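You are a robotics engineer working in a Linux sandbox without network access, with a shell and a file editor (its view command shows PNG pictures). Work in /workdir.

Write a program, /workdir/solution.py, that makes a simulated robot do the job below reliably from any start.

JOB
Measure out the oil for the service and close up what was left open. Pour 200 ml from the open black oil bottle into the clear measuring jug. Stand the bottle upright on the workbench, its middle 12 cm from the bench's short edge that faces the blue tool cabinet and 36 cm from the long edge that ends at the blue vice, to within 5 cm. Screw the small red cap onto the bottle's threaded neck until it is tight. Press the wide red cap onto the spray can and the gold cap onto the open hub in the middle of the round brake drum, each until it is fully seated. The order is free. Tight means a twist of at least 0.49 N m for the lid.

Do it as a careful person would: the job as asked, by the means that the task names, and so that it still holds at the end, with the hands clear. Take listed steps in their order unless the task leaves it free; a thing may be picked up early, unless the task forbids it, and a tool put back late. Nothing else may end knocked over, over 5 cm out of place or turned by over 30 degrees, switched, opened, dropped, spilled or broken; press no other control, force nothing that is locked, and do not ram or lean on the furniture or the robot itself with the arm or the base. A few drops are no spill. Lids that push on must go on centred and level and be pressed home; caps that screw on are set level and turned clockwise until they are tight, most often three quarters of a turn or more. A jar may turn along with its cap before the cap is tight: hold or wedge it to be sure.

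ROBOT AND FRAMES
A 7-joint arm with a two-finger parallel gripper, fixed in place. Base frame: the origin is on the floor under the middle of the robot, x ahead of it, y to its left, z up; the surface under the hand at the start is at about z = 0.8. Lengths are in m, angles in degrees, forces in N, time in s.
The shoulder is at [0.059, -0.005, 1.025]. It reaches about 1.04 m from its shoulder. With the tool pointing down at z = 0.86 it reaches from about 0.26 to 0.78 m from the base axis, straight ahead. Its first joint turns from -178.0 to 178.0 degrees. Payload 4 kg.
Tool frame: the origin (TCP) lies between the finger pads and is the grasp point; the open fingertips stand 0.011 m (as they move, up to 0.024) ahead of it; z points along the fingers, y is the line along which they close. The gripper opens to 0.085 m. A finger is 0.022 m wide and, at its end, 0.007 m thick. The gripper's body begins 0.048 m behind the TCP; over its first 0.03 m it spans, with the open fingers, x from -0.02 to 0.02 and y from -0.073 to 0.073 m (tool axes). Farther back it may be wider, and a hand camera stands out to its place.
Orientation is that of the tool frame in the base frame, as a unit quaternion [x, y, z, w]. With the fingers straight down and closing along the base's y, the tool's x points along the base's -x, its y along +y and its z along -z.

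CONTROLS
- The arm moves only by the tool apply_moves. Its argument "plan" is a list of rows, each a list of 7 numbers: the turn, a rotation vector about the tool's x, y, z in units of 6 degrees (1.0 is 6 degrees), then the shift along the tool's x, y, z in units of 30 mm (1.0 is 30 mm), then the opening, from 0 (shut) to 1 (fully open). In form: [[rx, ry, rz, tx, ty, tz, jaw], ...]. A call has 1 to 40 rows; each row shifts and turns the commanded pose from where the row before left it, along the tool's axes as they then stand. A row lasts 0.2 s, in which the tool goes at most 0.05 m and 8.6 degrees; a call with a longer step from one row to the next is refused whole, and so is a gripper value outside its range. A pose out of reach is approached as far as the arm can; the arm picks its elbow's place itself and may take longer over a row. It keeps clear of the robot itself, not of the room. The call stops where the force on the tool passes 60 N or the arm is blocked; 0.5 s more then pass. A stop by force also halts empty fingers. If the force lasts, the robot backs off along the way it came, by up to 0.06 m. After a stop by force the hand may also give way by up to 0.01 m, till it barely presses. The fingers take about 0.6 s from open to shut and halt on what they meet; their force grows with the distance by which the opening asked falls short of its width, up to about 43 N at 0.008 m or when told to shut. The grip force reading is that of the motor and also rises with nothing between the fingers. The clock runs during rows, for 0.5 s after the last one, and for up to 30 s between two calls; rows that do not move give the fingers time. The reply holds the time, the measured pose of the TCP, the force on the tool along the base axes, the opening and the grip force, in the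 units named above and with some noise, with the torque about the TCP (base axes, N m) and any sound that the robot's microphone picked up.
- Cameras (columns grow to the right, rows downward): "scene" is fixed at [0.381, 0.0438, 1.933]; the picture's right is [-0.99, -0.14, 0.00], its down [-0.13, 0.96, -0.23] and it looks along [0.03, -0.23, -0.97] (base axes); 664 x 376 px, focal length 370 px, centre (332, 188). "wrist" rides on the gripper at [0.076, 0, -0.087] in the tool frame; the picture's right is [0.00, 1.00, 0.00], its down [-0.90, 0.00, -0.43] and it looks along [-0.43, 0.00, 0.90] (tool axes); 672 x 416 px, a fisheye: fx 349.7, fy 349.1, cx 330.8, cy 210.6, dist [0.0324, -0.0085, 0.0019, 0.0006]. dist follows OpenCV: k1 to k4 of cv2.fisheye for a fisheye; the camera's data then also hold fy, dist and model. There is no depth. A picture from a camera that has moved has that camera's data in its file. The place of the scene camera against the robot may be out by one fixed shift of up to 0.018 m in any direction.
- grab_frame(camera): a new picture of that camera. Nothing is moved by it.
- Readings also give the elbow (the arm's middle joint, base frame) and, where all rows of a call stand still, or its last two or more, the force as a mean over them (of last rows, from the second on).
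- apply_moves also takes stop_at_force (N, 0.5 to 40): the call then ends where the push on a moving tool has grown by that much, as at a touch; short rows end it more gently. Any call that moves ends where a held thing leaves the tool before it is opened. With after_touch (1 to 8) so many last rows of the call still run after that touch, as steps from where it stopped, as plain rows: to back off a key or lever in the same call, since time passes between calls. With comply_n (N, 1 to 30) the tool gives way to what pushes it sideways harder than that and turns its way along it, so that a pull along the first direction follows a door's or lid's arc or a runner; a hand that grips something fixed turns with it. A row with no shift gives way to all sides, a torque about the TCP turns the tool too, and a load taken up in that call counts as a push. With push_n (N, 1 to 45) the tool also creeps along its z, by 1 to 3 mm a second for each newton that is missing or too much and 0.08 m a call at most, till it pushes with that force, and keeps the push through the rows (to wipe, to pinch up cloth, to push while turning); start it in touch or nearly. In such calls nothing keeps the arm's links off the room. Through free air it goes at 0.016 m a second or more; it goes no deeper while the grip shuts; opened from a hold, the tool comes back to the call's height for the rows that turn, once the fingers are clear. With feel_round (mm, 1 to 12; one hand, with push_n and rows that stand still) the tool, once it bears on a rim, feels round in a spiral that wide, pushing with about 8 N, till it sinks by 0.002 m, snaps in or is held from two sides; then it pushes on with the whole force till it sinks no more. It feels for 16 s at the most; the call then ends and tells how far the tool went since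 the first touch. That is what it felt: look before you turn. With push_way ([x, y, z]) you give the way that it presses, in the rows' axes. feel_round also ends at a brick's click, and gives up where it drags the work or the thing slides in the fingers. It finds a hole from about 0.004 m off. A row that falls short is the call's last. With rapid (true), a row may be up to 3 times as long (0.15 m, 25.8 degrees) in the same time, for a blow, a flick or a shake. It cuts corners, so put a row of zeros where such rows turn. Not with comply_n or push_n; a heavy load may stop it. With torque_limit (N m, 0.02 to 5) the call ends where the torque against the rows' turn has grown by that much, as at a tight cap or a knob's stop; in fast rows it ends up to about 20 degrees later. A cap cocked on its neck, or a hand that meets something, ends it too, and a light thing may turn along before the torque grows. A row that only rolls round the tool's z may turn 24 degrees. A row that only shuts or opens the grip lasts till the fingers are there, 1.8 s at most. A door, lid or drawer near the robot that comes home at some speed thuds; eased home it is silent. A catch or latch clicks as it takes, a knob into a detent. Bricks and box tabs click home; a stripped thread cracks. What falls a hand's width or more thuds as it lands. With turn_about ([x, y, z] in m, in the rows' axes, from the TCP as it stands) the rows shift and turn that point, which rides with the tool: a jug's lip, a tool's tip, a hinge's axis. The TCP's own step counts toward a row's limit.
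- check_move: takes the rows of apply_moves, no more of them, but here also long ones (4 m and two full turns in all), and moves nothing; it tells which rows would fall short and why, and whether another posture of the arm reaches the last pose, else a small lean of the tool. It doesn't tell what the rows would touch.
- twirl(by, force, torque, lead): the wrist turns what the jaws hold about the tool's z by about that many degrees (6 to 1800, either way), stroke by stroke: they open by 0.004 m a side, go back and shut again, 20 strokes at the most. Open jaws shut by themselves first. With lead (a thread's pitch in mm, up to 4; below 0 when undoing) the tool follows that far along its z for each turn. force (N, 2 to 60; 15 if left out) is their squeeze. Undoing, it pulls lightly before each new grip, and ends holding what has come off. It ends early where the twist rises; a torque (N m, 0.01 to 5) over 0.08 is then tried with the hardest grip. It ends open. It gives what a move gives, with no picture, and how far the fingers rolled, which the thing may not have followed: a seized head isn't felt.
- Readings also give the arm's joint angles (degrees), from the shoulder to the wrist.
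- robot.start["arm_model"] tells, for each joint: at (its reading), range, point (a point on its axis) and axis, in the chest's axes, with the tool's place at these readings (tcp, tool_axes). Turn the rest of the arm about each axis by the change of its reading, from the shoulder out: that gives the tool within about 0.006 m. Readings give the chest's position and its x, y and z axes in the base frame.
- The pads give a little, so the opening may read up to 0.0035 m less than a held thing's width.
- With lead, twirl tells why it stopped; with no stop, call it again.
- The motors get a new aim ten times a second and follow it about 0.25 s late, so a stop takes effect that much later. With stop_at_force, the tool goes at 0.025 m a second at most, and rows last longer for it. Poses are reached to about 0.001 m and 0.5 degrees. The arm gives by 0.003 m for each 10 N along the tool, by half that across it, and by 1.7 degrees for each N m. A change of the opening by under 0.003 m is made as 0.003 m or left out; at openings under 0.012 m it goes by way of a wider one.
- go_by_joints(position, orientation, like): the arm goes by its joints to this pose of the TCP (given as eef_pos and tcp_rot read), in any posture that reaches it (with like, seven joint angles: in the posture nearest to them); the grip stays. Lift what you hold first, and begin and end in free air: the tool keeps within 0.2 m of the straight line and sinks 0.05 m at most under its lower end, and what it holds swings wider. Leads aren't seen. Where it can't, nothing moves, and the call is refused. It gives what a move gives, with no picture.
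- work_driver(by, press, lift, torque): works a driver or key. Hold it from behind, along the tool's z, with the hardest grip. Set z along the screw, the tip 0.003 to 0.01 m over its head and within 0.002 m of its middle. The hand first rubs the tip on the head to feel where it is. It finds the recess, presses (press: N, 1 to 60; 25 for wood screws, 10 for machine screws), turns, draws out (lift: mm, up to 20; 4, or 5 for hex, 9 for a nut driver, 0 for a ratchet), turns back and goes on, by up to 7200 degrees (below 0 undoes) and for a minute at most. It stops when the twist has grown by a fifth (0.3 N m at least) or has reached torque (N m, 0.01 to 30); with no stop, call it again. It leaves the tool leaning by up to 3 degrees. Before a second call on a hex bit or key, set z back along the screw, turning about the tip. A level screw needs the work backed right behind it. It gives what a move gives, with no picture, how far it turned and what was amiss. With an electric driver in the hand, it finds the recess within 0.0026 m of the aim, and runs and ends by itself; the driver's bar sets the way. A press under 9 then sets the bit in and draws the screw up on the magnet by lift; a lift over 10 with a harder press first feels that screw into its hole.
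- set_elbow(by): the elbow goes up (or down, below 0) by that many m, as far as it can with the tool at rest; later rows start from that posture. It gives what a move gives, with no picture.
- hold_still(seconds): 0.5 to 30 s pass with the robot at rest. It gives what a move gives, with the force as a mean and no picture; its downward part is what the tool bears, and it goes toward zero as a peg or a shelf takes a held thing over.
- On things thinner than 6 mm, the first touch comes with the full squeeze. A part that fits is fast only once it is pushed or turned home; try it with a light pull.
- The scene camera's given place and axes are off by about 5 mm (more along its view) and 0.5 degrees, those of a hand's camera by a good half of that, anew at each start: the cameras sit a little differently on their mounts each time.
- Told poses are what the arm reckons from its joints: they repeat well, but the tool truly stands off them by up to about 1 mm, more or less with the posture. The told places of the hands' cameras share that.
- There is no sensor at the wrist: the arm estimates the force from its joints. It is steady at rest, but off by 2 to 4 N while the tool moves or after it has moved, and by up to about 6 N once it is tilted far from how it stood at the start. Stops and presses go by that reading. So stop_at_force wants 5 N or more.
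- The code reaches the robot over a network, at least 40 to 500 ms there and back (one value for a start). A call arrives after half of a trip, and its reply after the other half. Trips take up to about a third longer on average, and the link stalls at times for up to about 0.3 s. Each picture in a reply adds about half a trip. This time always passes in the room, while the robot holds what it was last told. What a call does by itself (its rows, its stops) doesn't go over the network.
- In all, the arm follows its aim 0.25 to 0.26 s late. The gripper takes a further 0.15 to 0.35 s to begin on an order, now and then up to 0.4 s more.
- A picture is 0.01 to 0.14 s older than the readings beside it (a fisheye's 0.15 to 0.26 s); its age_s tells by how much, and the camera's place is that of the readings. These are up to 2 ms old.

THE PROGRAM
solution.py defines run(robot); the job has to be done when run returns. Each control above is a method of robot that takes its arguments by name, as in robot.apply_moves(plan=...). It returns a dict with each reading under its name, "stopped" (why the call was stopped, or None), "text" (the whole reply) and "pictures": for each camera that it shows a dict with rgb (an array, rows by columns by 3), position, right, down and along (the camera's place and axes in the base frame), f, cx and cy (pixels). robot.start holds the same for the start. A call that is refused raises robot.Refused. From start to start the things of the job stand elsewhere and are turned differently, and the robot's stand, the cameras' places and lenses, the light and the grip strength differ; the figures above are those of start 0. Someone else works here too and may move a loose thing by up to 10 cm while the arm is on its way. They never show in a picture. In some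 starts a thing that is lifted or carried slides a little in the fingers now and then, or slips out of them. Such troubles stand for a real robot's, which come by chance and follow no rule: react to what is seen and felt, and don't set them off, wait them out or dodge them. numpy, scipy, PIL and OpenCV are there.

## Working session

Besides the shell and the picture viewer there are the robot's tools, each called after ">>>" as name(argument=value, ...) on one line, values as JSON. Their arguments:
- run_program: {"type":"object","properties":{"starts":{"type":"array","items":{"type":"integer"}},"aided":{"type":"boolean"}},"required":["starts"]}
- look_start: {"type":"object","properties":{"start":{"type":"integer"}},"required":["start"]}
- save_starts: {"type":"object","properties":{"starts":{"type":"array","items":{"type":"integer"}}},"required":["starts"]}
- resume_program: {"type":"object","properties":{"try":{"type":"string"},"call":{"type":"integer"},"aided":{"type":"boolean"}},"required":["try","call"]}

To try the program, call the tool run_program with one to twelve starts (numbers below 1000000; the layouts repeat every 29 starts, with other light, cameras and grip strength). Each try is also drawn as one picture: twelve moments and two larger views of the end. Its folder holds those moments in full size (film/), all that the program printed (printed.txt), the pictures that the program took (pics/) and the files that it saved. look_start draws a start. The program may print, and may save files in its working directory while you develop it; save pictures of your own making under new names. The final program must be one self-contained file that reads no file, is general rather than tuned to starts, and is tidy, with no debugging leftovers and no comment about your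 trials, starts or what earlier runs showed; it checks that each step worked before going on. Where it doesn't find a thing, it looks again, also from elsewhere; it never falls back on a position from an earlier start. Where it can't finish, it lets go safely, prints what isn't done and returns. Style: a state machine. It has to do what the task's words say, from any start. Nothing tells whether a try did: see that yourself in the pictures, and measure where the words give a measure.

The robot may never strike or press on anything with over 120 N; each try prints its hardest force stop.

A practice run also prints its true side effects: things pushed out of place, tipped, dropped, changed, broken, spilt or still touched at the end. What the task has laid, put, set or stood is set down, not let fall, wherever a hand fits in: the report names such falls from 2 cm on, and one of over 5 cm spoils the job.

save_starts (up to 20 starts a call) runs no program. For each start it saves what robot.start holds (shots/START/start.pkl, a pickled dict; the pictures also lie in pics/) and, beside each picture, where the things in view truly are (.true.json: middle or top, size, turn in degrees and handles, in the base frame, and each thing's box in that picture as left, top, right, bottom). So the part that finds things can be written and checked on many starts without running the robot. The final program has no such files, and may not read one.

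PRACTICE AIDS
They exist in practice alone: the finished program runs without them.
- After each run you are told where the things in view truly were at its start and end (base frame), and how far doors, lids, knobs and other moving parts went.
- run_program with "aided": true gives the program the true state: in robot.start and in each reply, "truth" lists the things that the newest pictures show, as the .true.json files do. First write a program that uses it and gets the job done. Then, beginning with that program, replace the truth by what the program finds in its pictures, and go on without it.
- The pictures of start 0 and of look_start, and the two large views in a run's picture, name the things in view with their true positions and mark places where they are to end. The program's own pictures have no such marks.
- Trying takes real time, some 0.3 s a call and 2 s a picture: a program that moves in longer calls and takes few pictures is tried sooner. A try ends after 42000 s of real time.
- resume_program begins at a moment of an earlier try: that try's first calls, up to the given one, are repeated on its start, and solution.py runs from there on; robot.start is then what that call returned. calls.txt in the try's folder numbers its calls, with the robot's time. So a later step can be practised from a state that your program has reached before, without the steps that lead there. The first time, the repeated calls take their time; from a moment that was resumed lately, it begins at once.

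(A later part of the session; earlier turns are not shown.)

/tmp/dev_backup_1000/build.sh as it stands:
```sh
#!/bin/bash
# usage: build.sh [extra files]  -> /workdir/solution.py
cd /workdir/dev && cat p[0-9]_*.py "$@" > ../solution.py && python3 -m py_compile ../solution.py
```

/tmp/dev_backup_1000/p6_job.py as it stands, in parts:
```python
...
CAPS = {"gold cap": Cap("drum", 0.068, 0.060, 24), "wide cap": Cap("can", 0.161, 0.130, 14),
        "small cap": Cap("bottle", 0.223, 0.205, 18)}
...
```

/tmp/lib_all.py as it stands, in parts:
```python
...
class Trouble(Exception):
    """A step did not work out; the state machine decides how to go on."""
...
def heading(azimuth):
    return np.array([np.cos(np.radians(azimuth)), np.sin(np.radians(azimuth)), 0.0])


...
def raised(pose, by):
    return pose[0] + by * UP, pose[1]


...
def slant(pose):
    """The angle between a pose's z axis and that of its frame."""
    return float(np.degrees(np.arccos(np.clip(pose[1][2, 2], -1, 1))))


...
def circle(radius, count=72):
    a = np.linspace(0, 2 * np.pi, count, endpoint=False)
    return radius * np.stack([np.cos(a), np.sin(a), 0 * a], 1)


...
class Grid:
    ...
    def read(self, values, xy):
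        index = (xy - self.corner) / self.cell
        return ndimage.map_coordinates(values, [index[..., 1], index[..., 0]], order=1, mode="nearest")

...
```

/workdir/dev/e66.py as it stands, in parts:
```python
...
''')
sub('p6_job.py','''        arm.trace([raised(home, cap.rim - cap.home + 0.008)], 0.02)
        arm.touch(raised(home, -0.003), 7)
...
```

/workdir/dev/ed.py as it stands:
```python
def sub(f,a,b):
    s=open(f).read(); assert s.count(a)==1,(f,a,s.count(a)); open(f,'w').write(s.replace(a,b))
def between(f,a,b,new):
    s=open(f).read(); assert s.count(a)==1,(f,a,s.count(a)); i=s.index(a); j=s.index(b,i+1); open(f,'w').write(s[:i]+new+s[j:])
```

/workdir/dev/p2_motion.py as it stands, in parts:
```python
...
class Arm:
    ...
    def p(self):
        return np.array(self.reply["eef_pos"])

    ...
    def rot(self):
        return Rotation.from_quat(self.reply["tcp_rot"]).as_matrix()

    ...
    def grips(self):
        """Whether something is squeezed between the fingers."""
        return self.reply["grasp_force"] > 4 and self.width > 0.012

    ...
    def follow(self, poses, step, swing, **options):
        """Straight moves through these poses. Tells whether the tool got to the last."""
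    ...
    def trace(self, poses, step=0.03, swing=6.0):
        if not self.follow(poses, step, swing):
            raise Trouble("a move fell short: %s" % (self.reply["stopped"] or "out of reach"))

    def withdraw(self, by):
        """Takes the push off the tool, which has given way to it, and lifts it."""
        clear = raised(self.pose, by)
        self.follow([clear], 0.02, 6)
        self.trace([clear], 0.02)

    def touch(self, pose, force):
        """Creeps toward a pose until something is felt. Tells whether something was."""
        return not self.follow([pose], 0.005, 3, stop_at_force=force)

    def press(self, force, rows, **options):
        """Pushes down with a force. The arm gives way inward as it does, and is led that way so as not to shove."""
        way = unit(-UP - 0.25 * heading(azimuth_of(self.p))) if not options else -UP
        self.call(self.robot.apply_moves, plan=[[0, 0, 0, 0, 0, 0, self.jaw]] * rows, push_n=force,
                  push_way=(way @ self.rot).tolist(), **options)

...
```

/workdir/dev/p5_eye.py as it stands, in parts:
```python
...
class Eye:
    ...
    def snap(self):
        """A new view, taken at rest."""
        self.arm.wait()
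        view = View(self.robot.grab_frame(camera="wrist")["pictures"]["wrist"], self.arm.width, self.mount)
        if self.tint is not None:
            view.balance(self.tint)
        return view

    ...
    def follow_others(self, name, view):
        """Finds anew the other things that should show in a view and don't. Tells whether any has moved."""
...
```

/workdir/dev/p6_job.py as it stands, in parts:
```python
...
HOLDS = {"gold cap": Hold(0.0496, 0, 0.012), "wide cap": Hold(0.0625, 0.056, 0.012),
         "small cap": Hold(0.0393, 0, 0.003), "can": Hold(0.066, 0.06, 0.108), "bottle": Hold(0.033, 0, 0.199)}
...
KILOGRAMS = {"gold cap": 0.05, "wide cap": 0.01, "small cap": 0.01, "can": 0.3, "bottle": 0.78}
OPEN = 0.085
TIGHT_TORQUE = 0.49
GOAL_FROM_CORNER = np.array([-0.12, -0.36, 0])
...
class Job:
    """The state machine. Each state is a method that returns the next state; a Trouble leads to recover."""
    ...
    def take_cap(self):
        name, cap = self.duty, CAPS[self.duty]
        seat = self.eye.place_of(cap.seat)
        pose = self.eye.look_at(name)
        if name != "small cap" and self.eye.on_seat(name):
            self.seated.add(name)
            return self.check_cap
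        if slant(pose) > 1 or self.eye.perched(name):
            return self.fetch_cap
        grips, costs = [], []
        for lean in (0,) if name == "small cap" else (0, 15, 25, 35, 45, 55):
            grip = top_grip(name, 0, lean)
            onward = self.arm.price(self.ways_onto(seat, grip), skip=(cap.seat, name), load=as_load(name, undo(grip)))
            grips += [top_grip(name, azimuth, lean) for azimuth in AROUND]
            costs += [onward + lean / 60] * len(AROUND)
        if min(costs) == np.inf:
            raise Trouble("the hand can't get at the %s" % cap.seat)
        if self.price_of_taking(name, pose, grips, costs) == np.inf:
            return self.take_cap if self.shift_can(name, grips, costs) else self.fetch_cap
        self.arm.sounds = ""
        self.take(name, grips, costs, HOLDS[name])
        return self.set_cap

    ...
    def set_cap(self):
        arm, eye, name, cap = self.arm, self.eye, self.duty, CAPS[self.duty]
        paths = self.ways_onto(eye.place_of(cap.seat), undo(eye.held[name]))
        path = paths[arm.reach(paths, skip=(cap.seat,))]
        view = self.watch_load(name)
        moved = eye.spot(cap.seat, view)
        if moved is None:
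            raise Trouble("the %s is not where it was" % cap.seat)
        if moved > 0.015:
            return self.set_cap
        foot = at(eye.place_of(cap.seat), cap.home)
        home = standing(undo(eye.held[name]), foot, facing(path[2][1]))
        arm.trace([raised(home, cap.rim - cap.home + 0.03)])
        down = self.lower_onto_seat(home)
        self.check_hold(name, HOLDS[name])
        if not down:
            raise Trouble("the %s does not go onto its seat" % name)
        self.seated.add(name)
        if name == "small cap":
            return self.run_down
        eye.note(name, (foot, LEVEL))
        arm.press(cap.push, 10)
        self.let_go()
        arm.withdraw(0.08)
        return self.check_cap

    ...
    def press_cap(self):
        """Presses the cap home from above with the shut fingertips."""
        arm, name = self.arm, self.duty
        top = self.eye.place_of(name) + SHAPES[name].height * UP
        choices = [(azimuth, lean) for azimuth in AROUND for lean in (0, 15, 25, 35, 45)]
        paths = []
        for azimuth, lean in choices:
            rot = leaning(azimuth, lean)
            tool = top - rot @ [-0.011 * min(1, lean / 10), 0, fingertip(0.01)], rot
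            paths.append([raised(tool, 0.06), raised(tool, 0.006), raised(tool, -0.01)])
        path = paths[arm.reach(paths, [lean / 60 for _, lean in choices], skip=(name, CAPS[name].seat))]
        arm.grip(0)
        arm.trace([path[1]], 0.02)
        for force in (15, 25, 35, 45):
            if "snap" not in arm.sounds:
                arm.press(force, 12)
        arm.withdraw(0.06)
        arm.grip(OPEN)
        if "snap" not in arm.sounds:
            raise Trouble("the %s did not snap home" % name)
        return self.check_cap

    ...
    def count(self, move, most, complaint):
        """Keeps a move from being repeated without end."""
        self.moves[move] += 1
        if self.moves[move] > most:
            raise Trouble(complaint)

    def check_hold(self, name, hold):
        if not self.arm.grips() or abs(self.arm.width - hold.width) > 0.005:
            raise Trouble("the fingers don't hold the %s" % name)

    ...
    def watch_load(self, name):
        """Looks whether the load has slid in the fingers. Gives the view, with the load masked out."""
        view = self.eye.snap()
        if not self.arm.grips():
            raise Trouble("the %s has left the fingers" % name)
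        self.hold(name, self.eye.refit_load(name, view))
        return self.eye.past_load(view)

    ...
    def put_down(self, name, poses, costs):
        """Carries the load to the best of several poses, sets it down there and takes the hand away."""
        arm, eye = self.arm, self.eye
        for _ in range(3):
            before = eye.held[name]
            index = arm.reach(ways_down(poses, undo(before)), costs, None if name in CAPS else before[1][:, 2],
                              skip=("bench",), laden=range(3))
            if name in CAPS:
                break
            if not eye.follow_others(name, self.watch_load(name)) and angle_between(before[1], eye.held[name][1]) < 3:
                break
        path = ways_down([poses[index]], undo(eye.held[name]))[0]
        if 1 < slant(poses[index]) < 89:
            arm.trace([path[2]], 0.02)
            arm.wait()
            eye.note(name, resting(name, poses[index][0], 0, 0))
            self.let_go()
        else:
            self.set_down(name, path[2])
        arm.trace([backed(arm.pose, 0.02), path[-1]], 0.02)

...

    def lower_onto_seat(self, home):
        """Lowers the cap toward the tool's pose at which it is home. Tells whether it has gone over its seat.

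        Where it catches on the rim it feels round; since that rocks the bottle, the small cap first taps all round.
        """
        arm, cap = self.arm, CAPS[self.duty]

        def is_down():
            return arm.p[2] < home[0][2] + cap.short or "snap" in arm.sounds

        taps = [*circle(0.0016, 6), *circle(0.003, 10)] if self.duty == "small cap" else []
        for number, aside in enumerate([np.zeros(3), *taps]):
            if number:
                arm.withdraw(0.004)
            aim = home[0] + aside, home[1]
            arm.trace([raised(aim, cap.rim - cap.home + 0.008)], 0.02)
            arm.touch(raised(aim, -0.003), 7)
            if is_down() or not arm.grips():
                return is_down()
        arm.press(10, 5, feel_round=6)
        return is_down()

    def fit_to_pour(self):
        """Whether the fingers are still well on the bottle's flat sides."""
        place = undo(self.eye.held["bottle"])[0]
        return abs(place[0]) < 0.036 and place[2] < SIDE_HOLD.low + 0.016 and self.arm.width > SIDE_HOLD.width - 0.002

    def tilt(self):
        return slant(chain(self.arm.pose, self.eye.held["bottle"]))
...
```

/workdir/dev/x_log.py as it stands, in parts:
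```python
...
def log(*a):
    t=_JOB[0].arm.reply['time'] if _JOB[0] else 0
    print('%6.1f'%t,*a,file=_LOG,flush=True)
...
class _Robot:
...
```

```bash
cd /workdir; sed -n '/set_cap/,/TROUBLE/p' runs/054_start604/log.txt | cut -c1-200 | head -90
```

```text
  57.7 #30 set_cap small cap (real 60)
  73.3   v09 refit small cap [ 0.   0.5 -1.3] 1.4 w 0.0393 err [-0.3 -0.1 -1. ] tilt 0 model 1.3
  73.3   v09 spot bottle moved 1.3 q [1.41 1.41 1.41 1.41 0.33] tilt 0 err [0.5 0. ] true tilt 0
  76.0    #38 apply_moves {'stop_at_force': 7} [0.3668, 0.4545, 1.0487] F [-1.3, -0.1, 2.1] w 0.0393 stopped in row 4: the force on the tool changed by as much as was asked; the commanded pose now lie
  79.9    #42 apply_moves {'stop_at_force': 7} [0.3686, 0.4536, 1.0488] F [-0.1, 0.1, 1.7] w 0.0393 stopped in row 4: the force on the tool changed by as much as was asked; the commanded pose now lies
  83.9    #46 apply_moves {'stop_at_force': 7} [0.3672, 0.4556, 1.0486] F [0.2, 0.2, 0.8] w 0.0393 stopped in row 4: the force on the tool changed by as much as was asked; the commanded pose now lies 
  87.9    #50 apply_moves {'stop_at_force': 7} [0.3651, 0.4557, 1.0485] F [-0.3, -0.5, 0.7] w 0.0393 stopped in row 4: the force on the tool changed by as much as was asked; the commanded pose now lie
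  91.8    #54 apply_moves {'stop_at_force': 7} [0.3645, 0.4542, 1.0484] F [-0.1, -0.3, 1.1] w 0.0393 stopped in row 4: the force on the tool changed by as much as was asked; the commanded pose now lie
  96.0    #58 apply_moves {'stop_at_force': 7} [0.366, 0.4522, 1.0327] F [-1.6, -0.9, 0.9] w 0.0393 stopped in row 7: the force on the tool changed by as much as was asked; the commanded pose now lies
  99.3   EXP small cap offset 1.5 at 84 -> True, 22 calls z-home 3.1 true tilt 0 true z 1.019 off [0. 0.] seat tilt 0 w 0.0393 lean 2 
 102.5    #64 apply_moves {'stop_at_force': 7} [0.3685, 0.4534, 1.0483] F [-1.4, -0.6, 1.4] w 0.0393 stopped in row 4: the force on the tool changed by as much as was asked; the commanded pose now lie
 106.4    #68 apply_moves {'stop_at_force': 7} [0.3701, 0.4522, 1.0482] F [-1.2, -0.3, 0.8] w 0.0393 stopped in row 4: the force on the tool changed by as much as was asked; the commanded pose now lie
 110.5    #72 apply_moves {'stop_at_force': 7} [0.3684, 0.454, 1.0482] F [-2.5, 0.1, 2.5] w 0.0393 stopped in row 4: the force on the tool changed by as much as was asked; the commanded pose now lies 
 114.5    #76 apply_moves {'stop_at_force': 7} [0.3672, 0.454, 1.0481] F [-1.7, -0.9, 0.5] w 0.0393 stopped in row 4: the force on the tool changed by as much as was asked; the commanded pose now lies
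 118.5    #80 apply_moves {'stop_at_force': 7} [0.3669, 0.453, 1.0476] F [-1.2, -1.1, -0.4] w 0.0393 stopped in row 4: the force on the tool changed by as much as was asked; the commanded pose now lie
 122.5    #84 apply_moves {'stop_at_force': 7} [0.3674, 0.4519, 1.0481] F [-1.6, -0.9, 0.9] w 0.0393 stopped in row 4: the force on the tool changed by as much as was asked; the commanded pose now lie
 126.5    #88 apply_moves {'stop_at_force': 7} [0.3691, 0.4508, 1.0481] F [-1.6, -0.9, 1.0] w 0.0393 stopped in row 4: the force on the tool changed by as much as was asked; the commanded pose now lie
 130.5    #92 apply_moves {'stop_at_force': 7} [0.3709, 0.4527, 1.0481] F [-2.4, -0.3, 0.2] w 0.0393 stopped in row 4: the force on the tool changed by as much as was asked; the commanded pose now lie
 134.5    #96 apply_moves {'stop_at_force': 7} [0.3712, 0.4541, 1.0482] F [-2.7, -0.7, 1.5] w 0.0393 stopped in row 4: the force on the tool changed by as much as was asked; the commanded pose now lie
 138.6    #100 apply_moves {'stop_at_force': 7} [0.3691, 0.4558, 1.0483] F [-1.2, -0.2, 1.4] w 0.0393 stopped in row 4: the force on the tool changed by as much as was asked; the commanded pose now li
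 142.7    #104 apply_moves {'stop_at_force': 7} [0.3667, 0.4557, 1.0483] F [-1.3, 0.2, 1.5] w 0.0393 stopped in row 4: the force on the tool changed by as much as was asked; the commanded pose now lie
 146.8    #108 apply_moves {'stop_at_force': 7} [0.366, 0.4544, 1.048] F [-2.1, -0.7, 1.1] w 0.0393 stopped in row 4: the force on the tool changed by as much as was asked; the commanded pose now lies
 150.8    #112 apply_moves {'stop_at_force': 7} [0.3646, 0.4522, 1.0482] F [-1.9, -0.9, 2.4] w 0.0393 stopped in row 4: the force on the tool changed by as much as was asked; the commanded pose now li
 154.8    #116 apply_moves {'stop_at_force': 7} [0.3653, 0.4512, 1.0483] F [-1.3, -0.7, 0.9] w 0.0393 stopped in row 4: the force on the tool changed by as much as was asked; the commanded pose now li
 158.8    #120 apply_moves {'stop_at_force': 7} [0.3674, 0.4503, 1.048] F [-0.7, -0.3, 2.0] w 0.0393 stopped in row 4: the force on the tool changed by as much as was asked; the commanded pose now lie
 162.9    #124 apply_moves {'stop_at_force': 7} [0.369, 0.45, 1.048] F [-2.0, -0.1, 2.6] w 0.0393 stopped in row 4: the force on the tool changed by as much as was asked; the commanded pose now lies o
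 166.9    #128 apply_moves {'stop_at_force': 7} [0.37, 0.4507, 1.0481] F [-0.9, -0.2, 1.7] w 0.0393 stopped in row 4: the force on the tool changed by as much as was asked; the commanded pose now lies
 168.4    #129 apply_moves {'push_n': 10, 'feel_round': 6} [0.377, 0.4487, 1.0476] F [-0.9, 0.9, 7.2] w 0.0393 the tool went since the first touch: [0.0069, -0.0017, -0.0004]
 186.8   EXP small cap offset 2.0 at 2 -> False, 67 calls z-home 18.0 true tilt 1 true z 1.034 off [-11.  -6.] seat tilt 0 w 0.0393 lean 2 
 190.2    #135 apply_moves {'stop_at_force': 7} [0.3692, 0.4531, 1.0477] F [-0.2, -0.2, 2.0] w 0.0393 stopped in row 4: the force on the tool changed by as much as was asked; the commanded pose now li
 194.2    #139 apply_moves {'stop_at_force': 7} [0.3702, 0.4526, 1.0476] F [-0.7, -0.3, 1.4] w 0.0393 stopped in row 4: the force on the tool changed by as much as was asked; the commanded pose now li
 198.2    #143 apply_moves {'stop_at_force': 7} [0.3698, 0.4545, 1.0477] F [-0.9, -1.3, 0.7] w 0.0393 stopped in row 4: the force on the tool changed by as much as was asked; the commanded pose now li
 202.2    #147 apply_moves {'stop_at_force': 7} [0.3675, 0.4546, 1.048] F [-1.1, 0.1, 1.9] w 0.0393 stopped in row 4: the force on the tool changed by as much as was asked; the commanded pose now lies
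 206.4    #151 apply_moves {'stop_at_force': 7} [0.3674, 0.4524, 1.0474] F [0.2, 0.3, 0.6] w 0.0393 stopped in row 4: the force on the tool changed by as much as was asked; the commanded pose now lies
 210.4    #155 apply_moves {'stop_at_force': 7} [0.3677, 0.4512, 1.0476] F [-0.2, -1.1, 1.6] w 0.0393 stopped in row 4: the force on the tool changed by as much as was asked; the commanded pose now li
 214.4    #159 apply_moves {'stop_at_force': 7} [0.3701, 0.4506, 1.0476] F [-0.5, -1.1, 0.4] w 0.0393 stopped in row 5: the force on the tool changed by as much as was asked; the commanded pose now li
 218.6    #163 apply_moves {'stop_at_force': 7} [0.3716, 0.4526, 1.0476] F [-1.4, -0.5, 0.8] w 0.0393 stopped in row 4: the force on the tool changed by as much as was asked; the commanded pose now li
 222.7    #167 apply_moves {'stop_at_force': 7} [0.3716, 0.4545, 1.0477] F [-1.8, -0.7, 1.4] w 0.0393 stopped in row 4: the force on the tool changed by as much as was asked; the commanded pose now li
 226.7    #171 apply_moves {'stop_at_force': 7} [0.3698, 0.4556, 1.0479] F [-1.1, -1.1, 2.6] w 0.0393 stopped in row 4: the force on the tool changed by as much as was asked; the commanded pose now li
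 230.8    #175 apply_moves {'stop_at_force': 7} [0.3677, 0.4555, 1.0477] F [-1.0, 0.2, 2.7] w 0.0393 stopped in row 4: the force on the tool changed by as much as was asked; the commanded pose now lie
 234.9    #179 apply_moves {'stop_at_force': 7} [0.3662, 0.4546, 1.0479] F [-2.2, -0.1, 1.8] w 0.0393 stopped in row 4: the force on the tool changed by as much as was asked; the commanded pose now li
 239.0    #183 apply_moves {'stop_at_force': 7} [0.3653, 0.4527, 1.0322] F [-1.2, 0.1, 0.6] w 0.0393 stopped in row 6: the force on the tool changed by as much as was asked; the commanded pose now lie
 242.3   EXP small cap offset 2.5 at 3 -> True, 50 calls z-home 2.6 true tilt 0 true z 1.019 off [ 0. -1.] seat tilt 0 w 0.0393 lean 2 
 242.3    MOVED bottle [0.365, 0.453, 0.912] (t=242.3) -> [0.315, 0.476, 0.912] yaw 5.0 tilt 1
 248.3   EXP small cap offset 3.5 at 89 -> True, 2 calls z-home -3.1 true tilt 1 true z 1.013 off [-50. -26.] seat tilt 0 w 0.0393 lean 1 
 248.3 #191 run_down small cap (real 331)
 248.3    #192 apply_moves {'push_n': 18} [0.369, 0.4564, 0.9469] F [0.1, -0.3, 2.1] w 0.0393 
 248.3    MOVED bottle [0.315, 0.477, 0.912] (t=248.3) -> [0.315, 0.496, 0.913] yaw 33.0 tilt 8
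 258.0 TROUBLE the bottle does not show under the hand
 317.7 #227 set_cap gold cap (real 438)
 323.1   v23 refit gold cap [-0.9  0.4  1. ] 1.4 w 0.0495 err [1.1 0.8 1. ] tilt 0 model 1.4
 323.1   v23 spot drum moved 0.2 q [0.91 0.91 0.09 0.04 0.1 ] tilt 0 err [ 0.2 -0.6] true tilt 0
 325.7    #234 apply_moves {'stop_at_force': 7} [0.7214, -0.0051, 0.9052] F [-1.2, -1.5, 1.3] w 0.0492 stopped in row 4: the force on the tool changed by as much as was asked; the commanded pose now l
 327.2    #235 apply_moves {'push_n': 10, 'feel_round': 6} [0.719, -0.0037, 0.8986] F [-1.0, -0.6, 1.6] w 0.0492 the tool went since the first touch: [-0.0024, 0.0013, -0.0069]|stopped in row 5: it sa
 336.6   EXP gold cap offset 2.5 at 319 -> False, 3 calls z-home 4.0 true tilt 0 true z 0.876 off [0. 1.] seat tilt 0 w 0.0492 lean 1 
 336.6 TROUBLE the gold cap does not go onto its seat
 408.1 #279 set_cap gold cap (real 585)
 414.7   v34 refit gold cap [-0.8  0.4  4.6] 1.7 w 0.0492 err [ 0.4 -0.8  0.8] tilt 1 model 1.8
 414.7   v34 spot drum moved 0.8 q [0.9  0.9  0.07 0.04 0.06] tilt 0 err [-0.  -0.2] true tilt 0
 420.1   EXP gold cap offset 0.0 at 0 -> True, 2 calls z-home 0.9 true tilt 0 true z 0.876 off [ 1. -0.] seat tilt 0 w 0.0492 lean 1 
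 420.1    #289 apply_moves {'push_n': 24} [0.719, -0.0028, 0.8909] F [1.2, 0.2, 23.6] w 0.0495 heard: snap
 427.5 #292 check_cap gold cap (real 622)
 434.0   v36 spot gold cap moved 0.6 q [1.03 0.2  0.21 0.19 0.18] tilt 0 err [ 0.1 -0.7] true tilt 0
 434.0 #295 choose gold cap (real 630)
 434.0 #295 finish gold cap (real 630)
 436.1 end: calls 296 real 632 s todo [] failures {'small cap': 1, 'gold cap': 1}
```

```bash
cd /workdir; sed -n '/set_cap/,/end:/p' runs/054_start13/log.txt | cut -c1-150 | head -60
```

```text
  55.5 #29 set_cap small cap (real 59)
  63.4   v09 refit small cap [-1.3  0.2  0.4] 1.6 w 0.0391 err [-1.8  0.5  0.4] tilt 0 model 1.5
  63.4   v09 spot bottle moved 1.2 q [1.12 1.12 1.12 1.12 1.12] tilt 0 err [ 0.7 -0.6] true tilt 0
  66.3    #36 apply_moves {'stop_at_force': 7} [0.4539, 0.1119, 1.0336] F [0.3, -0.6, 0.6] w 0.0391 stopped in row 6: the force on the tool changed by
  69.6   EXP small cap offset 1.5 at 311 -> True, 2 calls z-home 2.3 true tilt 0 true z 1.019 off [ 1. -0.] seat tilt 0 w 0.0391 lean 2 
  72.8    #42 apply_moves {'stop_at_force': 7} [0.4541, 0.1111, 1.0489] F [0.8, -1.1, 1.7] w 0.0391 stopped in row 4: the force on the tool changed by
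  77.0    #46 apply_moves {'stop_at_force': 7} [0.4558, 0.1105, 1.0336] F [-1.7, -1.6, 1.9] w 0.0391 stopped in row 6: the force on the tool changed b
  80.3   EXP small cap offset 2.0 at 308 -> True, 6 calls z-home 2.3 true tilt 0 true z 1.019 off [0. 0.] seat tilt 0 w 0.0391 lean 2 
  83.6    #52 apply_moves {'stop_at_force': 7} [0.4537, 0.1108, 1.0488] F [0.8, 0.4, 1.2] w 0.0391 stopped in row 4: the force on the tool changed by 
  87.7    #56 apply_moves {'stop_at_force': 7} [0.4557, 0.1106, 1.0489] F [1.7, -0.6, 2.5] w 0.0391 stopped in row 4: the force on the tool changed by
  91.9    #60 apply_moves {'stop_at_force': 7} [0.4553, 0.1118, 1.0489] F [0.1, 0.3, 1.7] w 0.0391 stopped in row 4: the force on the tool changed by 
  96.1    #64 apply_moves {'stop_at_force': 7} [0.4532, 0.1113, 1.0489] F [-0.4, 0.4, 2.1] w 0.0391 stopped in row 4: the force on the tool changed by
 100.2    #68 apply_moves {'stop_at_force': 7} [0.4523, 0.1103, 1.0488] F [1.3, 0.3, 1.1] w 0.0391 stopped in row 4: the force on the tool changed by 
 104.4    #72 apply_moves {'stop_at_force': 7} [0.4533, 0.1086, 1.0488] F [0.5, -1.1, 2.3] w 0.0391 stopped in row 4: the force on the tool changed by
 108.6    #76 apply_moves {'stop_at_force': 7} [0.4549, 0.1094, 1.0487] F [1.4, 0.3, 1.8] w 0.0391 stopped in row 4: the force on the tool changed by 
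 112.7    #80 apply_moves {'stop_at_force': 7} [0.4568, 0.1102, 1.0488] F [0.3, -0.4, 2.7] w 0.0391 stopped in row 4: the force on the tool changed by
 116.8    #84 apply_moves {'stop_at_force': 7} [0.4562, 0.1124, 1.0489] F [-0.2, 0.2, 1.3] w 0.0391 stopped in row 4: the force on the tool changed by
 121.0    #88 apply_moves {'stop_at_force': 7} [0.4557, 0.1129, 1.0488] F [0.9, 0.3, 1.3] w 0.0391 stopped in row 4: the force on the tool changed by 
 125.2    #92 apply_moves {'stop_at_force': 7} [0.4532, 0.1131, 1.0488] F [1.7, -0.1, 2.1] w 0.0391 stopped in row 4: the force on the tool changed by
 129.3    #96 apply_moves {'stop_at_force': 7} [0.4517, 0.1117, 1.0489] F [0.3, 0.1, 1.5] w 0.0391 stopped in row 4: the force on the tool changed by 
 133.5    #100 apply_moves {'stop_at_force': 7} [0.4507, 0.1107, 1.0487] F [-0.3, 0.1, 1.6] w 0.0391 stopped in row 4: the force on the tool changed b
 137.7    #104 apply_moves {'stop_at_force': 7} [0.4519, 0.1089, 1.0487] F [1.2, -0.4, 1.7] w 0.0391 stopped in row 4: the force on the tool changed b
 141.8    #108 apply_moves {'stop_at_force': 7} [0.4528, 0.107, 1.0485] F [0.5, -0.6, 2.3] w 0.0391 stopped in row 4: the force on the tool changed by
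 146.0    #112 apply_moves {'stop_at_force': 7} [0.4556, 0.107, 1.0487] F [-0.2, 0.5, 1.3] w 0.0391 stopped in row 4: the force on the tool changed by
 150.2    #116 apply_moves {'stop_at_force': 7} [0.457, 0.1088, 1.0486] F [-0.7, 0.6, 2.2] w 0.0391 stopped in row 4: the force on the tool changed by
 151.8    #117 apply_moves {'push_n': 10, 'feel_round': 6} [0.4571, 0.1151, 1.0485] F [-3.3, 0.1, 12.4] w 0.0391 the tool went since the first touch: 
 170.3   EXP small cap offset 2.5 at 292 -> False, 67 calls z-home 17.2 true tilt 0 true z 1.034 off [-1.  3.] seat tilt 0 w 0.0391 lean 2 
 173.8    #123 apply_moves {'stop_at_force': 7} [0.453, 0.1163, 1.0481] F [-0.7, 0.2, 2.6] w 0.0391 stopped in row 4: the force on the tool changed by
 178.0    #127 apply_moves {'stop_at_force': 7} [0.455, 0.1157, 1.0481] F [0.3, -1.0, 1.4] w 0.0391 stopped in row 4: the force on the tool changed by
 182.2    #131 apply_moves {'stop_at_force': 7} [0.454, 0.1177, 1.0483] F [0.6, -0.9, 1.4] w 0.0391 stopped in row 4: the force on the tool changed by
 186.4    #135 apply_moves {'stop_at_force': 7} [0.4523, 0.1174, 1.0484] F [0.2, 0.0, 0.5] w 0.0391 stopped in row 4: the force on the tool changed by
 190.6    #139 apply_moves {'stop_at_force': 7} [0.4509, 0.1161, 1.0483] F [0.3, -0.6, 2.0] w 0.0391 stopped in row 4: the force on the tool changed b
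 194.8    #143 apply_moves {'stop_at_force': 7} [0.4514, 0.1143, 1.0483] F [-0.8, 1.0, 2.9] w 0.0391 stopped in row 4: the force on the tool changed b
 198.9    #147 apply_moves {'stop_at_force': 7} [0.454, 0.1153, 1.0482] F [0.2, -0.5, 2.0] w 0.0391 stopped in row 4: the force on the tool changed by
 203.2    #151 apply_moves {'stop_at_force': 7} [0.4563, 0.116, 1.0481] F [0.4, -0.5, 2.3] w 0.0391 stopped in row 4: the force on the tool changed by
 207.3    #155 apply_moves {'stop_at_force': 7} [0.4555, 0.1174, 1.0483] F [0.4, -0.6, 1.9] w 0.0391 stopped in row 4: the force on the tool changed b
 211.5    #159 apply_moves {'stop_at_force': 7} [0.4537, 0.1185, 1.048] F [0.8, -1.1, 2.5] w 0.0391 stopped in row 4: the force on the tool changed by
 215.7    #163 apply_moves {'stop_at_force': 7} [0.4521, 0.119, 1.048] F [0.3, -0.1, 2.9] w 0.0391 stopped in row 4: the force on the tool changed by 
 219.9    #167 apply_moves {'stop_at_force': 7} [0.4505, 0.1183, 1.0481] F [-0.5, -0.3, 2.9] w 0.0391 stopped in row 4: the force on the tool changed 
 224.1    #171 apply_moves {'stop_at_force': 7} [0.4499, 0.1157, 1.0481] F [-0.3, -0.7, 1.6] w 0.0391 stopped in row 4: the force on the tool changed 
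 228.4    #175 apply_moves {'stop_at_force': 7} [0.4504, 0.1145, 1.0478] F [-0.1, -0.3, 1.1] w 0.0391 stopped in row 4: the force on the tool changed 
 232.6    #179 apply_moves {'stop_at_force': 7} [0.4523, 0.1131, 1.048] F [0.3, 0.0, 1.6] w 0.0391 stopped in row 4: the force on the tool changed by 
 236.8    #183 apply_moves {'stop_at_force': 7} [0.4538, 0.1127, 1.0482] F [0.4, 0.6, 3.4] w 0.0391 stopped in row 4: the force on the tool changed by
 241.0    #187 apply_moves {'stop_at_force': 7} [0.4551, 0.1141, 1.048] F [-0.2, -0.6, 2.3] w 0.0391 stopped in row 4: the force on the tool changed b
 242.5    #188 apply_moves {'push_n': 10, 'feel_round': 6} [0.4573, 0.117, 1.0324] F [0.5, -0.5, 1.3] w 0.0391 the tool went since the first touch: [0
 242.5    MOVED bottle [0.454, 0.112, 0.911] (t=241.0) -> [0.457, 0.117, 0.912] yaw 85.0 tilt 0
 260.1   EXP small cap offset 3.5 at 94 -> True, 67 calls z-home 1.1 true tilt 0 true z 1.018 off [0. 0.] seat tilt 0 w 0.0391 lean 1 
 260.1 #190 run_down small cap (real 333)
 260.1    #191 apply_moves {'push_n': 18} [0.4575, 0.1163, 1.0289] F [-1.8, -2.7, 19.9] w 0.0391 
 274.3 #196 choose small cap (real 353)
 274.3 #196 take_cap gold cap (real 353)
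 284.9   v15 spot gold cap moved 0.6 q [0.97 0.97 0.23 0.11 0.14] tilt 0 err [-1.2  0.5] true tilt 0
 289.8   v16 spot gold cap moved 0.4 q [0.96 0.96 0.12 0.1  0.11] tilt 0 err [-1.3  0.1] true tilt 0
 297.6      take ['gold cap'] -> 82 w 0.0496 30.3 z 0.8865 lean 35
 297.6 #207 set_cap gold cap (real 374)
 300.9   v17 refit gold cap [ 0.1 -0.4  0. ] 0.4 w 0.0496 err [ 1.2 -0.8  0.8] tilt 0 model 0.2
 300.9   v17 spot drum moved 0.5 q [0.82 0.82 0.15 0.06 0.08] tilt 0 err [-1.7  0.2] true tilt 0
 304.2    #213 apply_moves {'stop_at_force': 7} [0.8774, -0.183, 0.9041] F [0.6, -1.5, 1.7] w 0.0496 stopped in row 4: the force on the tool changed b
 305.9    #214 apply_moves {'push_n': 10, 'feel_round': 6} [0.8752, -0.1844, 0.8975] F [0.4, -0.3, 2.5] w 0.0496 the tool went since the first touch: 
 312.6   EXP gold cap offset 2.5 at 28 -> True, 3 calls z-home 1.0 true tilt 1 true z 0.877 off [0. 1.] seat tilt 0 w 0.0496 lean 35 
```

```bash
cd /workdir; grep -h "stop_at_force" runs/054_start13/log.txt | head -2 | cut -c1-400; grep -rh "the commanded pose now lies" runs/054_start13/calls.txt | head -2 | cut -c1-600; python3 - <<'EOF'
import glob,re
from collections import Counter
C=Counter()
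for f in sorted(glob.glob('/workdir/runs/0[34]*/log.txt')):
    L=open(f).read().split('\n')
    i=0
    for i,l in enumerate(L):
        m=re.search(r'#\d+ set_cap (\w+ cap)',l)
        if m:
            blk=[]
            for k in L[i+1:]:
                if re.match(r'\s*[\d.]+ #\d+ ',k): break
                blk.append(k)
            b='\n'.join(blk)
            if 'push_n' in b or 'stop_at_force' in b or (m[1]=='small cap' and 'TROUBLE' not in b and 'spot' in b):
                C[m[1],'felt' if "'stop_at_force': 7" in b else 'NOT felt','round' if 'feel_round' in b else '-', 'trouble' if 'TROUBLE' in b else 'ok']+=1
for k in sorted(C): print(k,C[k])
EOF
```

```text
  66.3    #36 apply_moves {'stop_at_force': 7} [0.4539, 0.1119, 1.0336] F [0.3, -0.6, 0.6] w 0.0391 stopped in row 6: the force on the tool changed by as much as was asked; the commanded pose now lies on the row's line, as far along as the tool got
  72.8    #42 apply_moves {'stop_at_force': 7} [0.4541, 0.1111, 1.0489] F [0.8, -1.1, 1.7] w 0.0391 stopped in row 4: the force on the tool changed by as much as was asked; the commanded pose now lies on the row's line, as far along as the tool got
('gold cap', 'NOT felt', '-', 'ok') 19
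('gold cap', 'felt', '-', 'ok') 9
('small cap', 'NOT felt', '-', 'ok') 3
('small cap', 'felt', '-', 'ok') 18
('small cap', 'felt', 'round', 'ok') 5
('small cap', 'felt', 'round', 'trouble') 4
('wide cap', 'NOT felt', '-', 'ok') 25
('wide cap', 'felt', '-', 'ok') 5
('wide cap', 'felt', 'round', 'trouble') 1
```

```bash
cd /workdir; for f in runs/041_*/log.txt; do echo == $f; awk '/ set_cap /{p=1;print;next} /^ *[0-9.]+ #[0-9]+ /{p=0} p' $f | grep -vE "spot|refit" | cut -c1-130; done | head -120
```

```text
== runs/041_start290/log.txt
  52.0 #28 set_cap gold cap (real 322)
  60.9    #34 apply_moves {'stop_at_force': 7} [0.4331, -0.6636, 0.8971] F [-1.4, 0.3, -0.7] w 0.0495 stopped in row 4: the force 
  62.8    #35 apply_moves {'push_n': 24} [0.4326, -0.6631, 0.894] F [0.0, -2.4, 22.5] w 0.0495 heard: snap
  69.6    SHORT [ -2.1   3.1 -26.1] 2.1 [-62.9, 61.4, 1.2, 24.8, -7.0, 80.2, 22.2] 0.2, 22.2]|elbow: [0.223, -0.331, 1.2262]|joint
 101.0 #52 set_cap wide cap (real 381)
 112.0    #59 apply_moves {'stop_at_force': 7} [0.6102, -0.3754, 0.9643] F [0.1, 0.1, 2.7] w 0.0651 stopped in row 9: the force on
 115.0    #60 apply_moves {'push_n': 14} [0.6097, -0.3747, 0.9638] F [1.2, 0.3, 13.6] w 0.0651 
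 578.5 #263 set_cap small cap (real 10826)
 589.3    #270 apply_moves {'stop_at_force': 7} [0.286, -0.2089, 1.0345] F [-0.2, 0.0, -0.2] w 0.0392 stopped in row 6: the force 
== runs/041_start291/log.txt
  55.6 #28 set_cap gold cap (real 327)
  66.8    #36 apply_moves {'push_n': 24} [0.2053, -0.6856, 0.8928] F [0.7, 1.4, 24.8] w 0.0496 heard: snap
 100.6 #52 set_cap wide cap (real 382)
 111.7    #59 apply_moves {'push_n': 14} [0.5563, -0.4944, 0.9642] F [-1.8, -2.1, 14.6] w 0.0653 heard: snap
 471.0 #230 set_cap small cap (real 10838)
 491.7    #237 apply_moves {'stop_at_force': 7} [0.4491, -0.3498, 1.0336] F [-1.4, -0.7, -0.6] w 0.0394 stopped in row 6: the forc
== runs/041_start293/log.txt
  59.6 #28 set_cap gold cap (real 327)
  70.7    #36 apply_moves {'push_n': 24} [0.5191, -0.5817, 0.8928] F [2.1, -0.9, 23.7] w 0.0496 heard: snap
  77.1    SHORT [ -3.7   2.4 -26.9] 1.6 [-54.3, 54.8, 1.2, 39.6, -8.0, 71.0, 23.0] , 23.0]|elbow: [0.256, -0.282, 1.2671]|joints a
 103.1 #52 set_cap wide cap (real 381)
 117.5    #60 apply_moves {'push_n': 14} [0.7624, -0.3116, 0.9645] F [0.6, 1.5, 14.1] w 0.0661 
 538.4 #247 set_cap small cap (real 10374)
 551.0    #254 apply_moves {'stop_at_force': 7} [0.423, -0.1439, 1.0325] F [-0.7, 1.4, -1.0] w 0.0391 stopped in row 6: the force 
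== runs/041_start300/log.txt
  57.2 #28 set_cap gold cap (real 310)
  69.3    #35 apply_moves {'push_n': 24} [0.4816, -0.6556, 0.8955] F [3.3, -2.0, 22.8] w 0.0497 
 123.1 #62 set_cap wide cap (real 393)
 135.6    #70 apply_moves {'push_n': 14} [0.6616, -0.3738, 0.9631] F [1.4, -0.7, 13.5] w 0.0653 
 546.0 #272 set_cap small cap (real 12230)
 557.0    #279 apply_moves {'stop_at_force': 7} [0.3541, -0.2797, 1.0483] F [0.1, -1.9, 2.1] w 0.0393 stopped in row 5: the force 
 558.8    #280 apply_moves {'push_n': 10, 'feel_round': 6} [0.3497, -0.2834, 1.0488] F [3.5, -0.2, 10.3] w 0.0393 the tool went si
 576.3 TROUBLE the small cap does not go onto its seat
 660.8 #323 set_cap small cap (real 12366)
 672.7    #329 apply_moves {'stop_at_force': 7} [0.3542, -0.28, 1.0487] F [0.9, -2.1, 2.4] w 0.0393 stopped in row 5: the force on
 674.5    #330 apply_moves {'push_n': 10, 'feel_round': 6} [0.3483, -0.2832, 1.0345] F [4.1, 2.0, 8.3] w 0.0393 the tool went sinc
== runs/041_start304/log.txt
  54.8 #28 set_cap gold cap (real 309)
  65.2    #34 apply_moves {'stop_at_force': 7} [0.4728, -0.6886, 0.8984] F [0.0, 1.1, 0.1] w 0.0497 stopped in row 4: the force on
  67.0    #35 apply_moves {'push_n': 24} [0.4721, -0.6879, 0.8969] F [1.0, -0.7, 23.5] w 0.0497 heard: snap
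  73.6    SHORT [ -1.3   2.9 -27.7] 1.8 [-61.9, 59.0, 2.8, 33.2, -12.8, 64.8, 25.5] 25.5]|elbow: [0.2251, -0.3208, 1.2409]|joints 
  96.2 #51 set_cap wide cap (real 363)
 105.8    #58 apply_moves {'push_n': 14} [0.771, -0.3332, 0.964] F [-1.3, -0.1, 14.2] w 0.0652 
 482.9 #248 set_cap small cap (real 10789)
 501.7    #255 apply_moves {'stop_at_force': 7} [0.3572, -0.2117, 1.0333] F [-3.3, -0.1, 0.5] w 0.0396 stopped in row 6: the force
== runs/041_start306/log.txt
  54.5 #30 set_cap gold cap (real 323)
  61.4    #35 apply_moves {} [0.7553, 0.2626, 0.9357] F [-1.0, 0.3, 1.1] w 0.0 stopped in row 1: the held thing left the tool; the
  62.1 TROUBLE a move fell short: stopped in row 1: the held thing left the tool; the commanded pose is now the measured one
 191.7 #107 set_cap wide cap (real 469)
 204.4    #115 apply_moves {'push_n': 14} [0.6228, 0.5221, 0.9658] F [-1.1, 0.5, 14.8] w 0.065 
 553.5 #287 set_cap small cap (real 8717)
 574.4    #294 apply_moves {'stop_at_force': 7} [0.3503, 0.4491, 1.0335] F [-1.9, -0.2, -0.2] w 0.0395 stopped in row 6: the force
== runs/041_start309/log.txt
  60.3 #29 set_cap gold cap (real 332)
  68.9    #35 apply_moves {'stop_at_force': 7} [0.805, -0.2017, 0.8961] F [0.5, -0.8, 1.4] w 0.0497 stopped in row 4: the force on
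  70.9    #36 apply_moves {'push_n': 24} [0.8036, -0.2012, 0.8949] F [3.1, -3.9, 22.5] w 0.0497 heard: snap
  77.5    SHORT [ -4.1   1.3 -25.7] 1.5 [-17.4, 64.0, -1.4, 19.1, -3.4, 82.7, 17.9] |elbow: [0.4189, -0.118, 1.2101]|joints allow 
 108.0 #52 set_cap wide cap (real 389)
 120.4    #60 apply_moves {'push_n': 14} [0.7339, 0.1921, 0.9623] F [2.4, -1.3, 13.1] w 0.0655 
 528.0 #247 set_cap small cap (real 10452)
== runs/041_start310/log.txt
  68.4 #39 set_cap gold cap (real 327)
  82.0    #47 apply_moves {'push_n': 24} [0.7136, 0.2417, 0.896] F [-2.1, -0.3, 24.8] w 0.0491 heard: snap
 117.3 #63 set_cap wide cap (real 391)
 131.7    #71 apply_moves {'push_n': 14} [0.6349, 0.6023, 0.9641] F [0.6, -0.3, 14.0] w 0.0651 
== runs/041_start312/log.txt
  57.7 #28 set_cap gold cap (real 311)
  70.6    #35 apply_moves {'push_n': 24} [0.7998, -0.0844, 0.8942] F [-0.2, -0.8, 23.9] w 0.0496 heard: snap
  77.6    SHORT [ -4.2   0.8 -25.1] 1.8 [-6.2, 54.9, 2.0, 38.7, -2.4, 71.0, 1.3]  1.3]|elbow: [0.4021, -0.043, 1.2658]|joints allo
 103.4 #51 set_cap wide cap (real 367)
 115.2    #59 apply_moves {'push_n': 14} [0.7322, 0.38, 0.9646] F [-0.7, -2.5, 14.4] w 0.0652 
 542.4 #253 set_cap small cap (real 7694)
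 554.7    #260 apply_moves {'stop_at_force': 7} [0.4038, 0.2015, 1.0336] F [0.8, 1.2, 0.0] w 0.0396 stopped in row 6: the force on
== runs/041_start314/log.txt
== runs/041_start315/log.txt
  46.0 #29 set_cap gold cap (real 321)
  57.2    #36 apply_moves {'push_n': 24} [0.1441, -0.8223, 0.8923] F [0.9, 0.6, 23.9] w 0.0496 heard: snap
  63.6    SHORT [ -1.3   3.  -25.1] 1.9 [-84.5, 63.9, 3.4, 22.9, -5.6, 68.2, 6.4] 2, 6.4]|elbow: [0.091, -0.3772, 1.2089]|joints a
  88.2 #52 set_cap wide cap (real 372)
 100.8    #60 apply_moves {'push_n': 14} [0.4629, -0.727, 0.9648] F [-2.5, 2.9, 15.1] w 0.0651 
 489.3 #257 set_cap small cap (real 11051)
 500.8    #264 apply_moves {'stop_at_force': 7} [0.3487, -0.4504, 1.0334] F [-2.2, 2.8, 2.0] w 0.0391 stopped in row 6: the force 
== runs/041_start318/log.txt
  48.1 #29 set_cap gold cap (real 322)
  56.2    #35 apply_moves {'stop_at_force': 7} [0.8295, -0.0565, 0.8958] F [-1.9, 0.8, 1.9] w 0.0497 stopped in row 4: the force o
  58.0    #36 apply_moves {'push_n': 24} [0.8287, -0.0567, 0.8929] F [0.8, -0.2, 23.2] w 0.0497 heard: snap
  64.4    SHORT [ -3.8   0.5 -25.4] 2.1 [-3.7, 62.4, 2.2, 22.7, -1.6, 79.8, 0.7]  0.7]|elbow: [0.4319, -0.0301, 1.2191]|joints all
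  90.6 #52 set_cap wide cap (real 377)
 101.8    #60 apply_moves {'push_n': 14} [0.7791, 0.3249, 0.964] F [-0.5, 0.9, 13.9] w 0.0653 
 490.5 #256 set_cap small cap (real 10050)
 511.2    #263 apply_moves {'stop_at_force': 7} [0.3995, 0.1993, 1.0325] F [0.5, 0.4, 0.0] w 0.0391 stopped in row 6: the force on
```

```bash
cd /workdir/dev; export OMP_NUM_THREADS=1; cat > e67.py <<'EOF'
from ed import *
sub('p2_motion.py','''    def touch(self, pose, force):
        """Creeps toward a pose until something is felt. Tells whether something was."""
        return not self.follow([pose], 0.005, 3, stop_at_force=force)''','''    def touch(self, pose, force, step=0.005):
        """Creeps toward a pose until something is felt. Tells whether something was."""
        return not self.follow([pose], step, 3, stop_at_force=force)''')
between('p6_job.py','    def lower_onto_seat(self, home):','    def fit_to_pour(self):','''    def lower_onto_seat(self, home):
        """Lowers the cap toward the tool's pose at which it is home. Tells whether it has met its seat.

        A push-on cap that catches on the rim feels round. That would rock the bottle, so the small cap taps instead.
        """
        arm, name, cap = self.arm, self.duty, CAPS[self.duty]

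        def is_down():
            self.check_hold(name, HOLDS[name])
            return arm.p[2] < home[0][2] + cap.short or "snap" in arm.sounds

        for aside in TAPS if name == "small cap" else TAPS[:1]:
            aim = home[0] + aside, home[1]
            arm.trace([raised(aim, cap.rim - cap.home + 0.008)], 0.02)
            if not arm.touch(raised(aim, -0.009), 7, 0.0025):
                return False
            if is_down():
                return True
            if arm.p[2] < home[0][2] + cap.rim - cap.home - 0.008 and name == "small cap":
                break
        if name == "small cap":
            return False
        arm.press(10, 5, feel_round=6)
        if not is_down():
            raise Trouble("the %s does not go onto its seat" % name)
        return True

''')
sub('p6_job.py','''            if arm.p[2] < home[0][2] + cap.rim - cap.home - 0.008 and name == "small cap":
                break
''','')
sub('p6_job.py','''        down = self.lower_onto_seat(home)
        self.check_hold(name, HOLDS[name])
        if not down:
            raise Trouble("the %s does not go onto its seat" % name)
''','''        if not self.lower_onto_seat(home):
            arm.withdraw(0.05)
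            self.count("miss with " + name, 1, "the %s does not find its seat" % name)
            return self.set_cap
''')
sub('p6_job.py','''        if moved > 0.015:
            return self.set_cap
''','''        if moved > 0.015:
            self.count("follow " + cap.seat, 8, "the %s does not stay in place" % cap.seat)
            return self.set_cap
''')
sub('p6_job.py','''        self.arm.sounds = ""
''','''        self.arm.sounds, self.moves["miss with " + name] = "", 0
''')
sub('p6_job.py','''        if "snap" not in arm.sounds:
            raise Trouble("the %s did not snap home" % name)''','''        if "snap" not in arm.sounds:
            self.seated.discard(name)
            raise Trouble("the %s did not snap home" % name)''')
sub('p6_job.py','''        self.watch_load(name)
        if not eye.dangles:''','''        eye.follow_others(name, self.watch_load(name))
        if not eye.dangles:''')
sub('p6_job.py','''OPEN = 0.085
''','''# Where a cap is tried, about the place at which its seat was seen.
TAPS = [np.zeros(3), *circle(0.0013, 6), *circle(0.0025, 12)]
OPEN = 0.085
''')
EOF
python3 e67.py; sed -n '/def set_cap/,/def check_cap/p;/def lower_onto_seat/,/def fit_to/p' p6_job.py
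cat > exp19.py <<'EOF'
def run(robot):
    job=_JOB[0]=Job(_Robot(robot)); arm,eye=job.arm,job.eye
    st=int(os.getcwd().split('start')[-1]); rng=np.random.default_rng(st)
    job.todo=['gold cap','wide cap','small cap']
    def report(tag,home):
        name=job.duty; cap=CAPS[name]
        z=arm.p[2]-home[0][2]; eye.snap(); T=_TRUTH[0]
        if name in T and cap.seat in T: log('  EXP',name,tag,'z-home %.1f'%(1e3*z),'true tilt',T[name]['tilt'],'true z %.3f'%T[name]['centre'][2],'off',(1e3*(np.array(T[name]['centre'])-T[cap.seat]['centre'])[:2]@arm.rot[:2,:2]).round(0),'seat tilt',T[cap.seat]['tilt'],'w',arm.width,'lean %.0f'%(180-slant(arm.pose)),arm.sounds)
        else: log('  EXP',name,tag,'z-home %.1f'%(1e3*z),'not in truth',list(T))
    OFFS={'small cap':[(r,rng.uniform(0,360)) for r in (0,1,1.5,2)],'gold cap':[(r,rng.uniform(0,360)) for r in (0,1.5,2.5,3)],'wide cap':[(r,rng.uniform(0,360)) for r in (0,2,3)]}
    real=Job.lower_onto_seat
    def lower(home):
        name=job.duty; cap=CAPS[name]; offs=OFFS[name]
        while True:
            r,a=offs.pop(0) if offs else (0,0); n=job.robot.n
            h=home[0]+1e-3*r*heading(a),home[1]
            try: ok=real(job,h)
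            except Trouble: report('offset %.1f at %.0f -> TROUBLE, %d calls'%(r,a,job.robot.n-n),h); raise
            report('offset %.1f at %.0f -> %s, %d calls'%(r,a,ok,job.robot.n-n),h)
            if not offs or not ok or not arm.grips() or 'snap' in arm.sounds: return ok
            arm.withdraw(cap.rim-cap.home+0.015)
    job.lower_onto_seat=lower
    def wedge(): job.todo.remove('small cap'); return job.choose
    job.wedge=wedge
    try: job.run()
    finally: log('end: calls',job.robot.n,'real %.0f s'%(time.time()-_T0),'todo',job.todo,'failures',dict(job.failures))
EOF
./build.sh x_log.py exp19.py
```

```text
    def set_cap(self):
        arm, eye, name, cap = self.arm, self.eye, self.duty, CAPS[self.duty]
        paths = self.ways_onto(eye.place_of(cap.seat), undo(eye.held[name]))
        path = paths[arm.reach(paths, skip=(cap.seat,))]
        view = self.watch_load(name)
        moved = eye.spot(cap.seat, view)
        if moved is None:
            raise Trouble("the %s is not where it was" % cap.seat)
        if moved > 0.015:
            self.count("follow " + cap.seat, 8, "the %s does not stay in place" % cap.seat)
            return self.set_cap
        foot = at(eye.place_of(cap.seat), cap.home)
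        home = standing(undo(eye.held[name]), foot, facing(path[2][1]))
        arm.trace([raised(home, cap.rim - cap.home + 0.03)])
        if not self.lower_onto_seat(home):
            arm.withdraw(0.05)
            self.count("miss with " + name, 1, "the %s does not find its seat" % name)
            return self.set_cap
        self.seated.add(name)
        if name == "small cap":
            return self.run_down
        eye.note(name, (foot, LEVEL))
        arm.press(cap.push, 10)
        self.let_go()
        arm.withdraw(0.08)
        return self.check_cap

    def check_cap(self):
    def lower_onto_seat(self, home):
        """Lowers the cap toward the tool's pose at which it is home. Tells whether it has met its seat.

        A push-on cap that catches on the rim feels round. That would rock the bottle, so the small cap taps instead.
        """
        arm, name, cap = self.arm, self.duty, CAPS[self.duty]

        def is_down():
            self.check_hold(name, HOLDS[name])
            return arm.p[2] < home[0][2] + cap.short or "snap" in arm.sounds

        for aside in TAPS if name == "small cap" else TAPS[:1]:
            aim = home[0] + aside, home[1]
            arm.trace([raised(aim, cap.rim - cap.home + 0.008)], 0.02)
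            if not arm.touch(raised(aim, -0.009), 7, 0.0025):
                return False
            if is_down():
                return True
        if name == "small cap":
            return False
        arm.press(10, 5, feel_round=6)
        if not is_down():
            raise Trouble("the %s does not go onto its seat" % name)
        return True

    def fit_to_pour(self):
```

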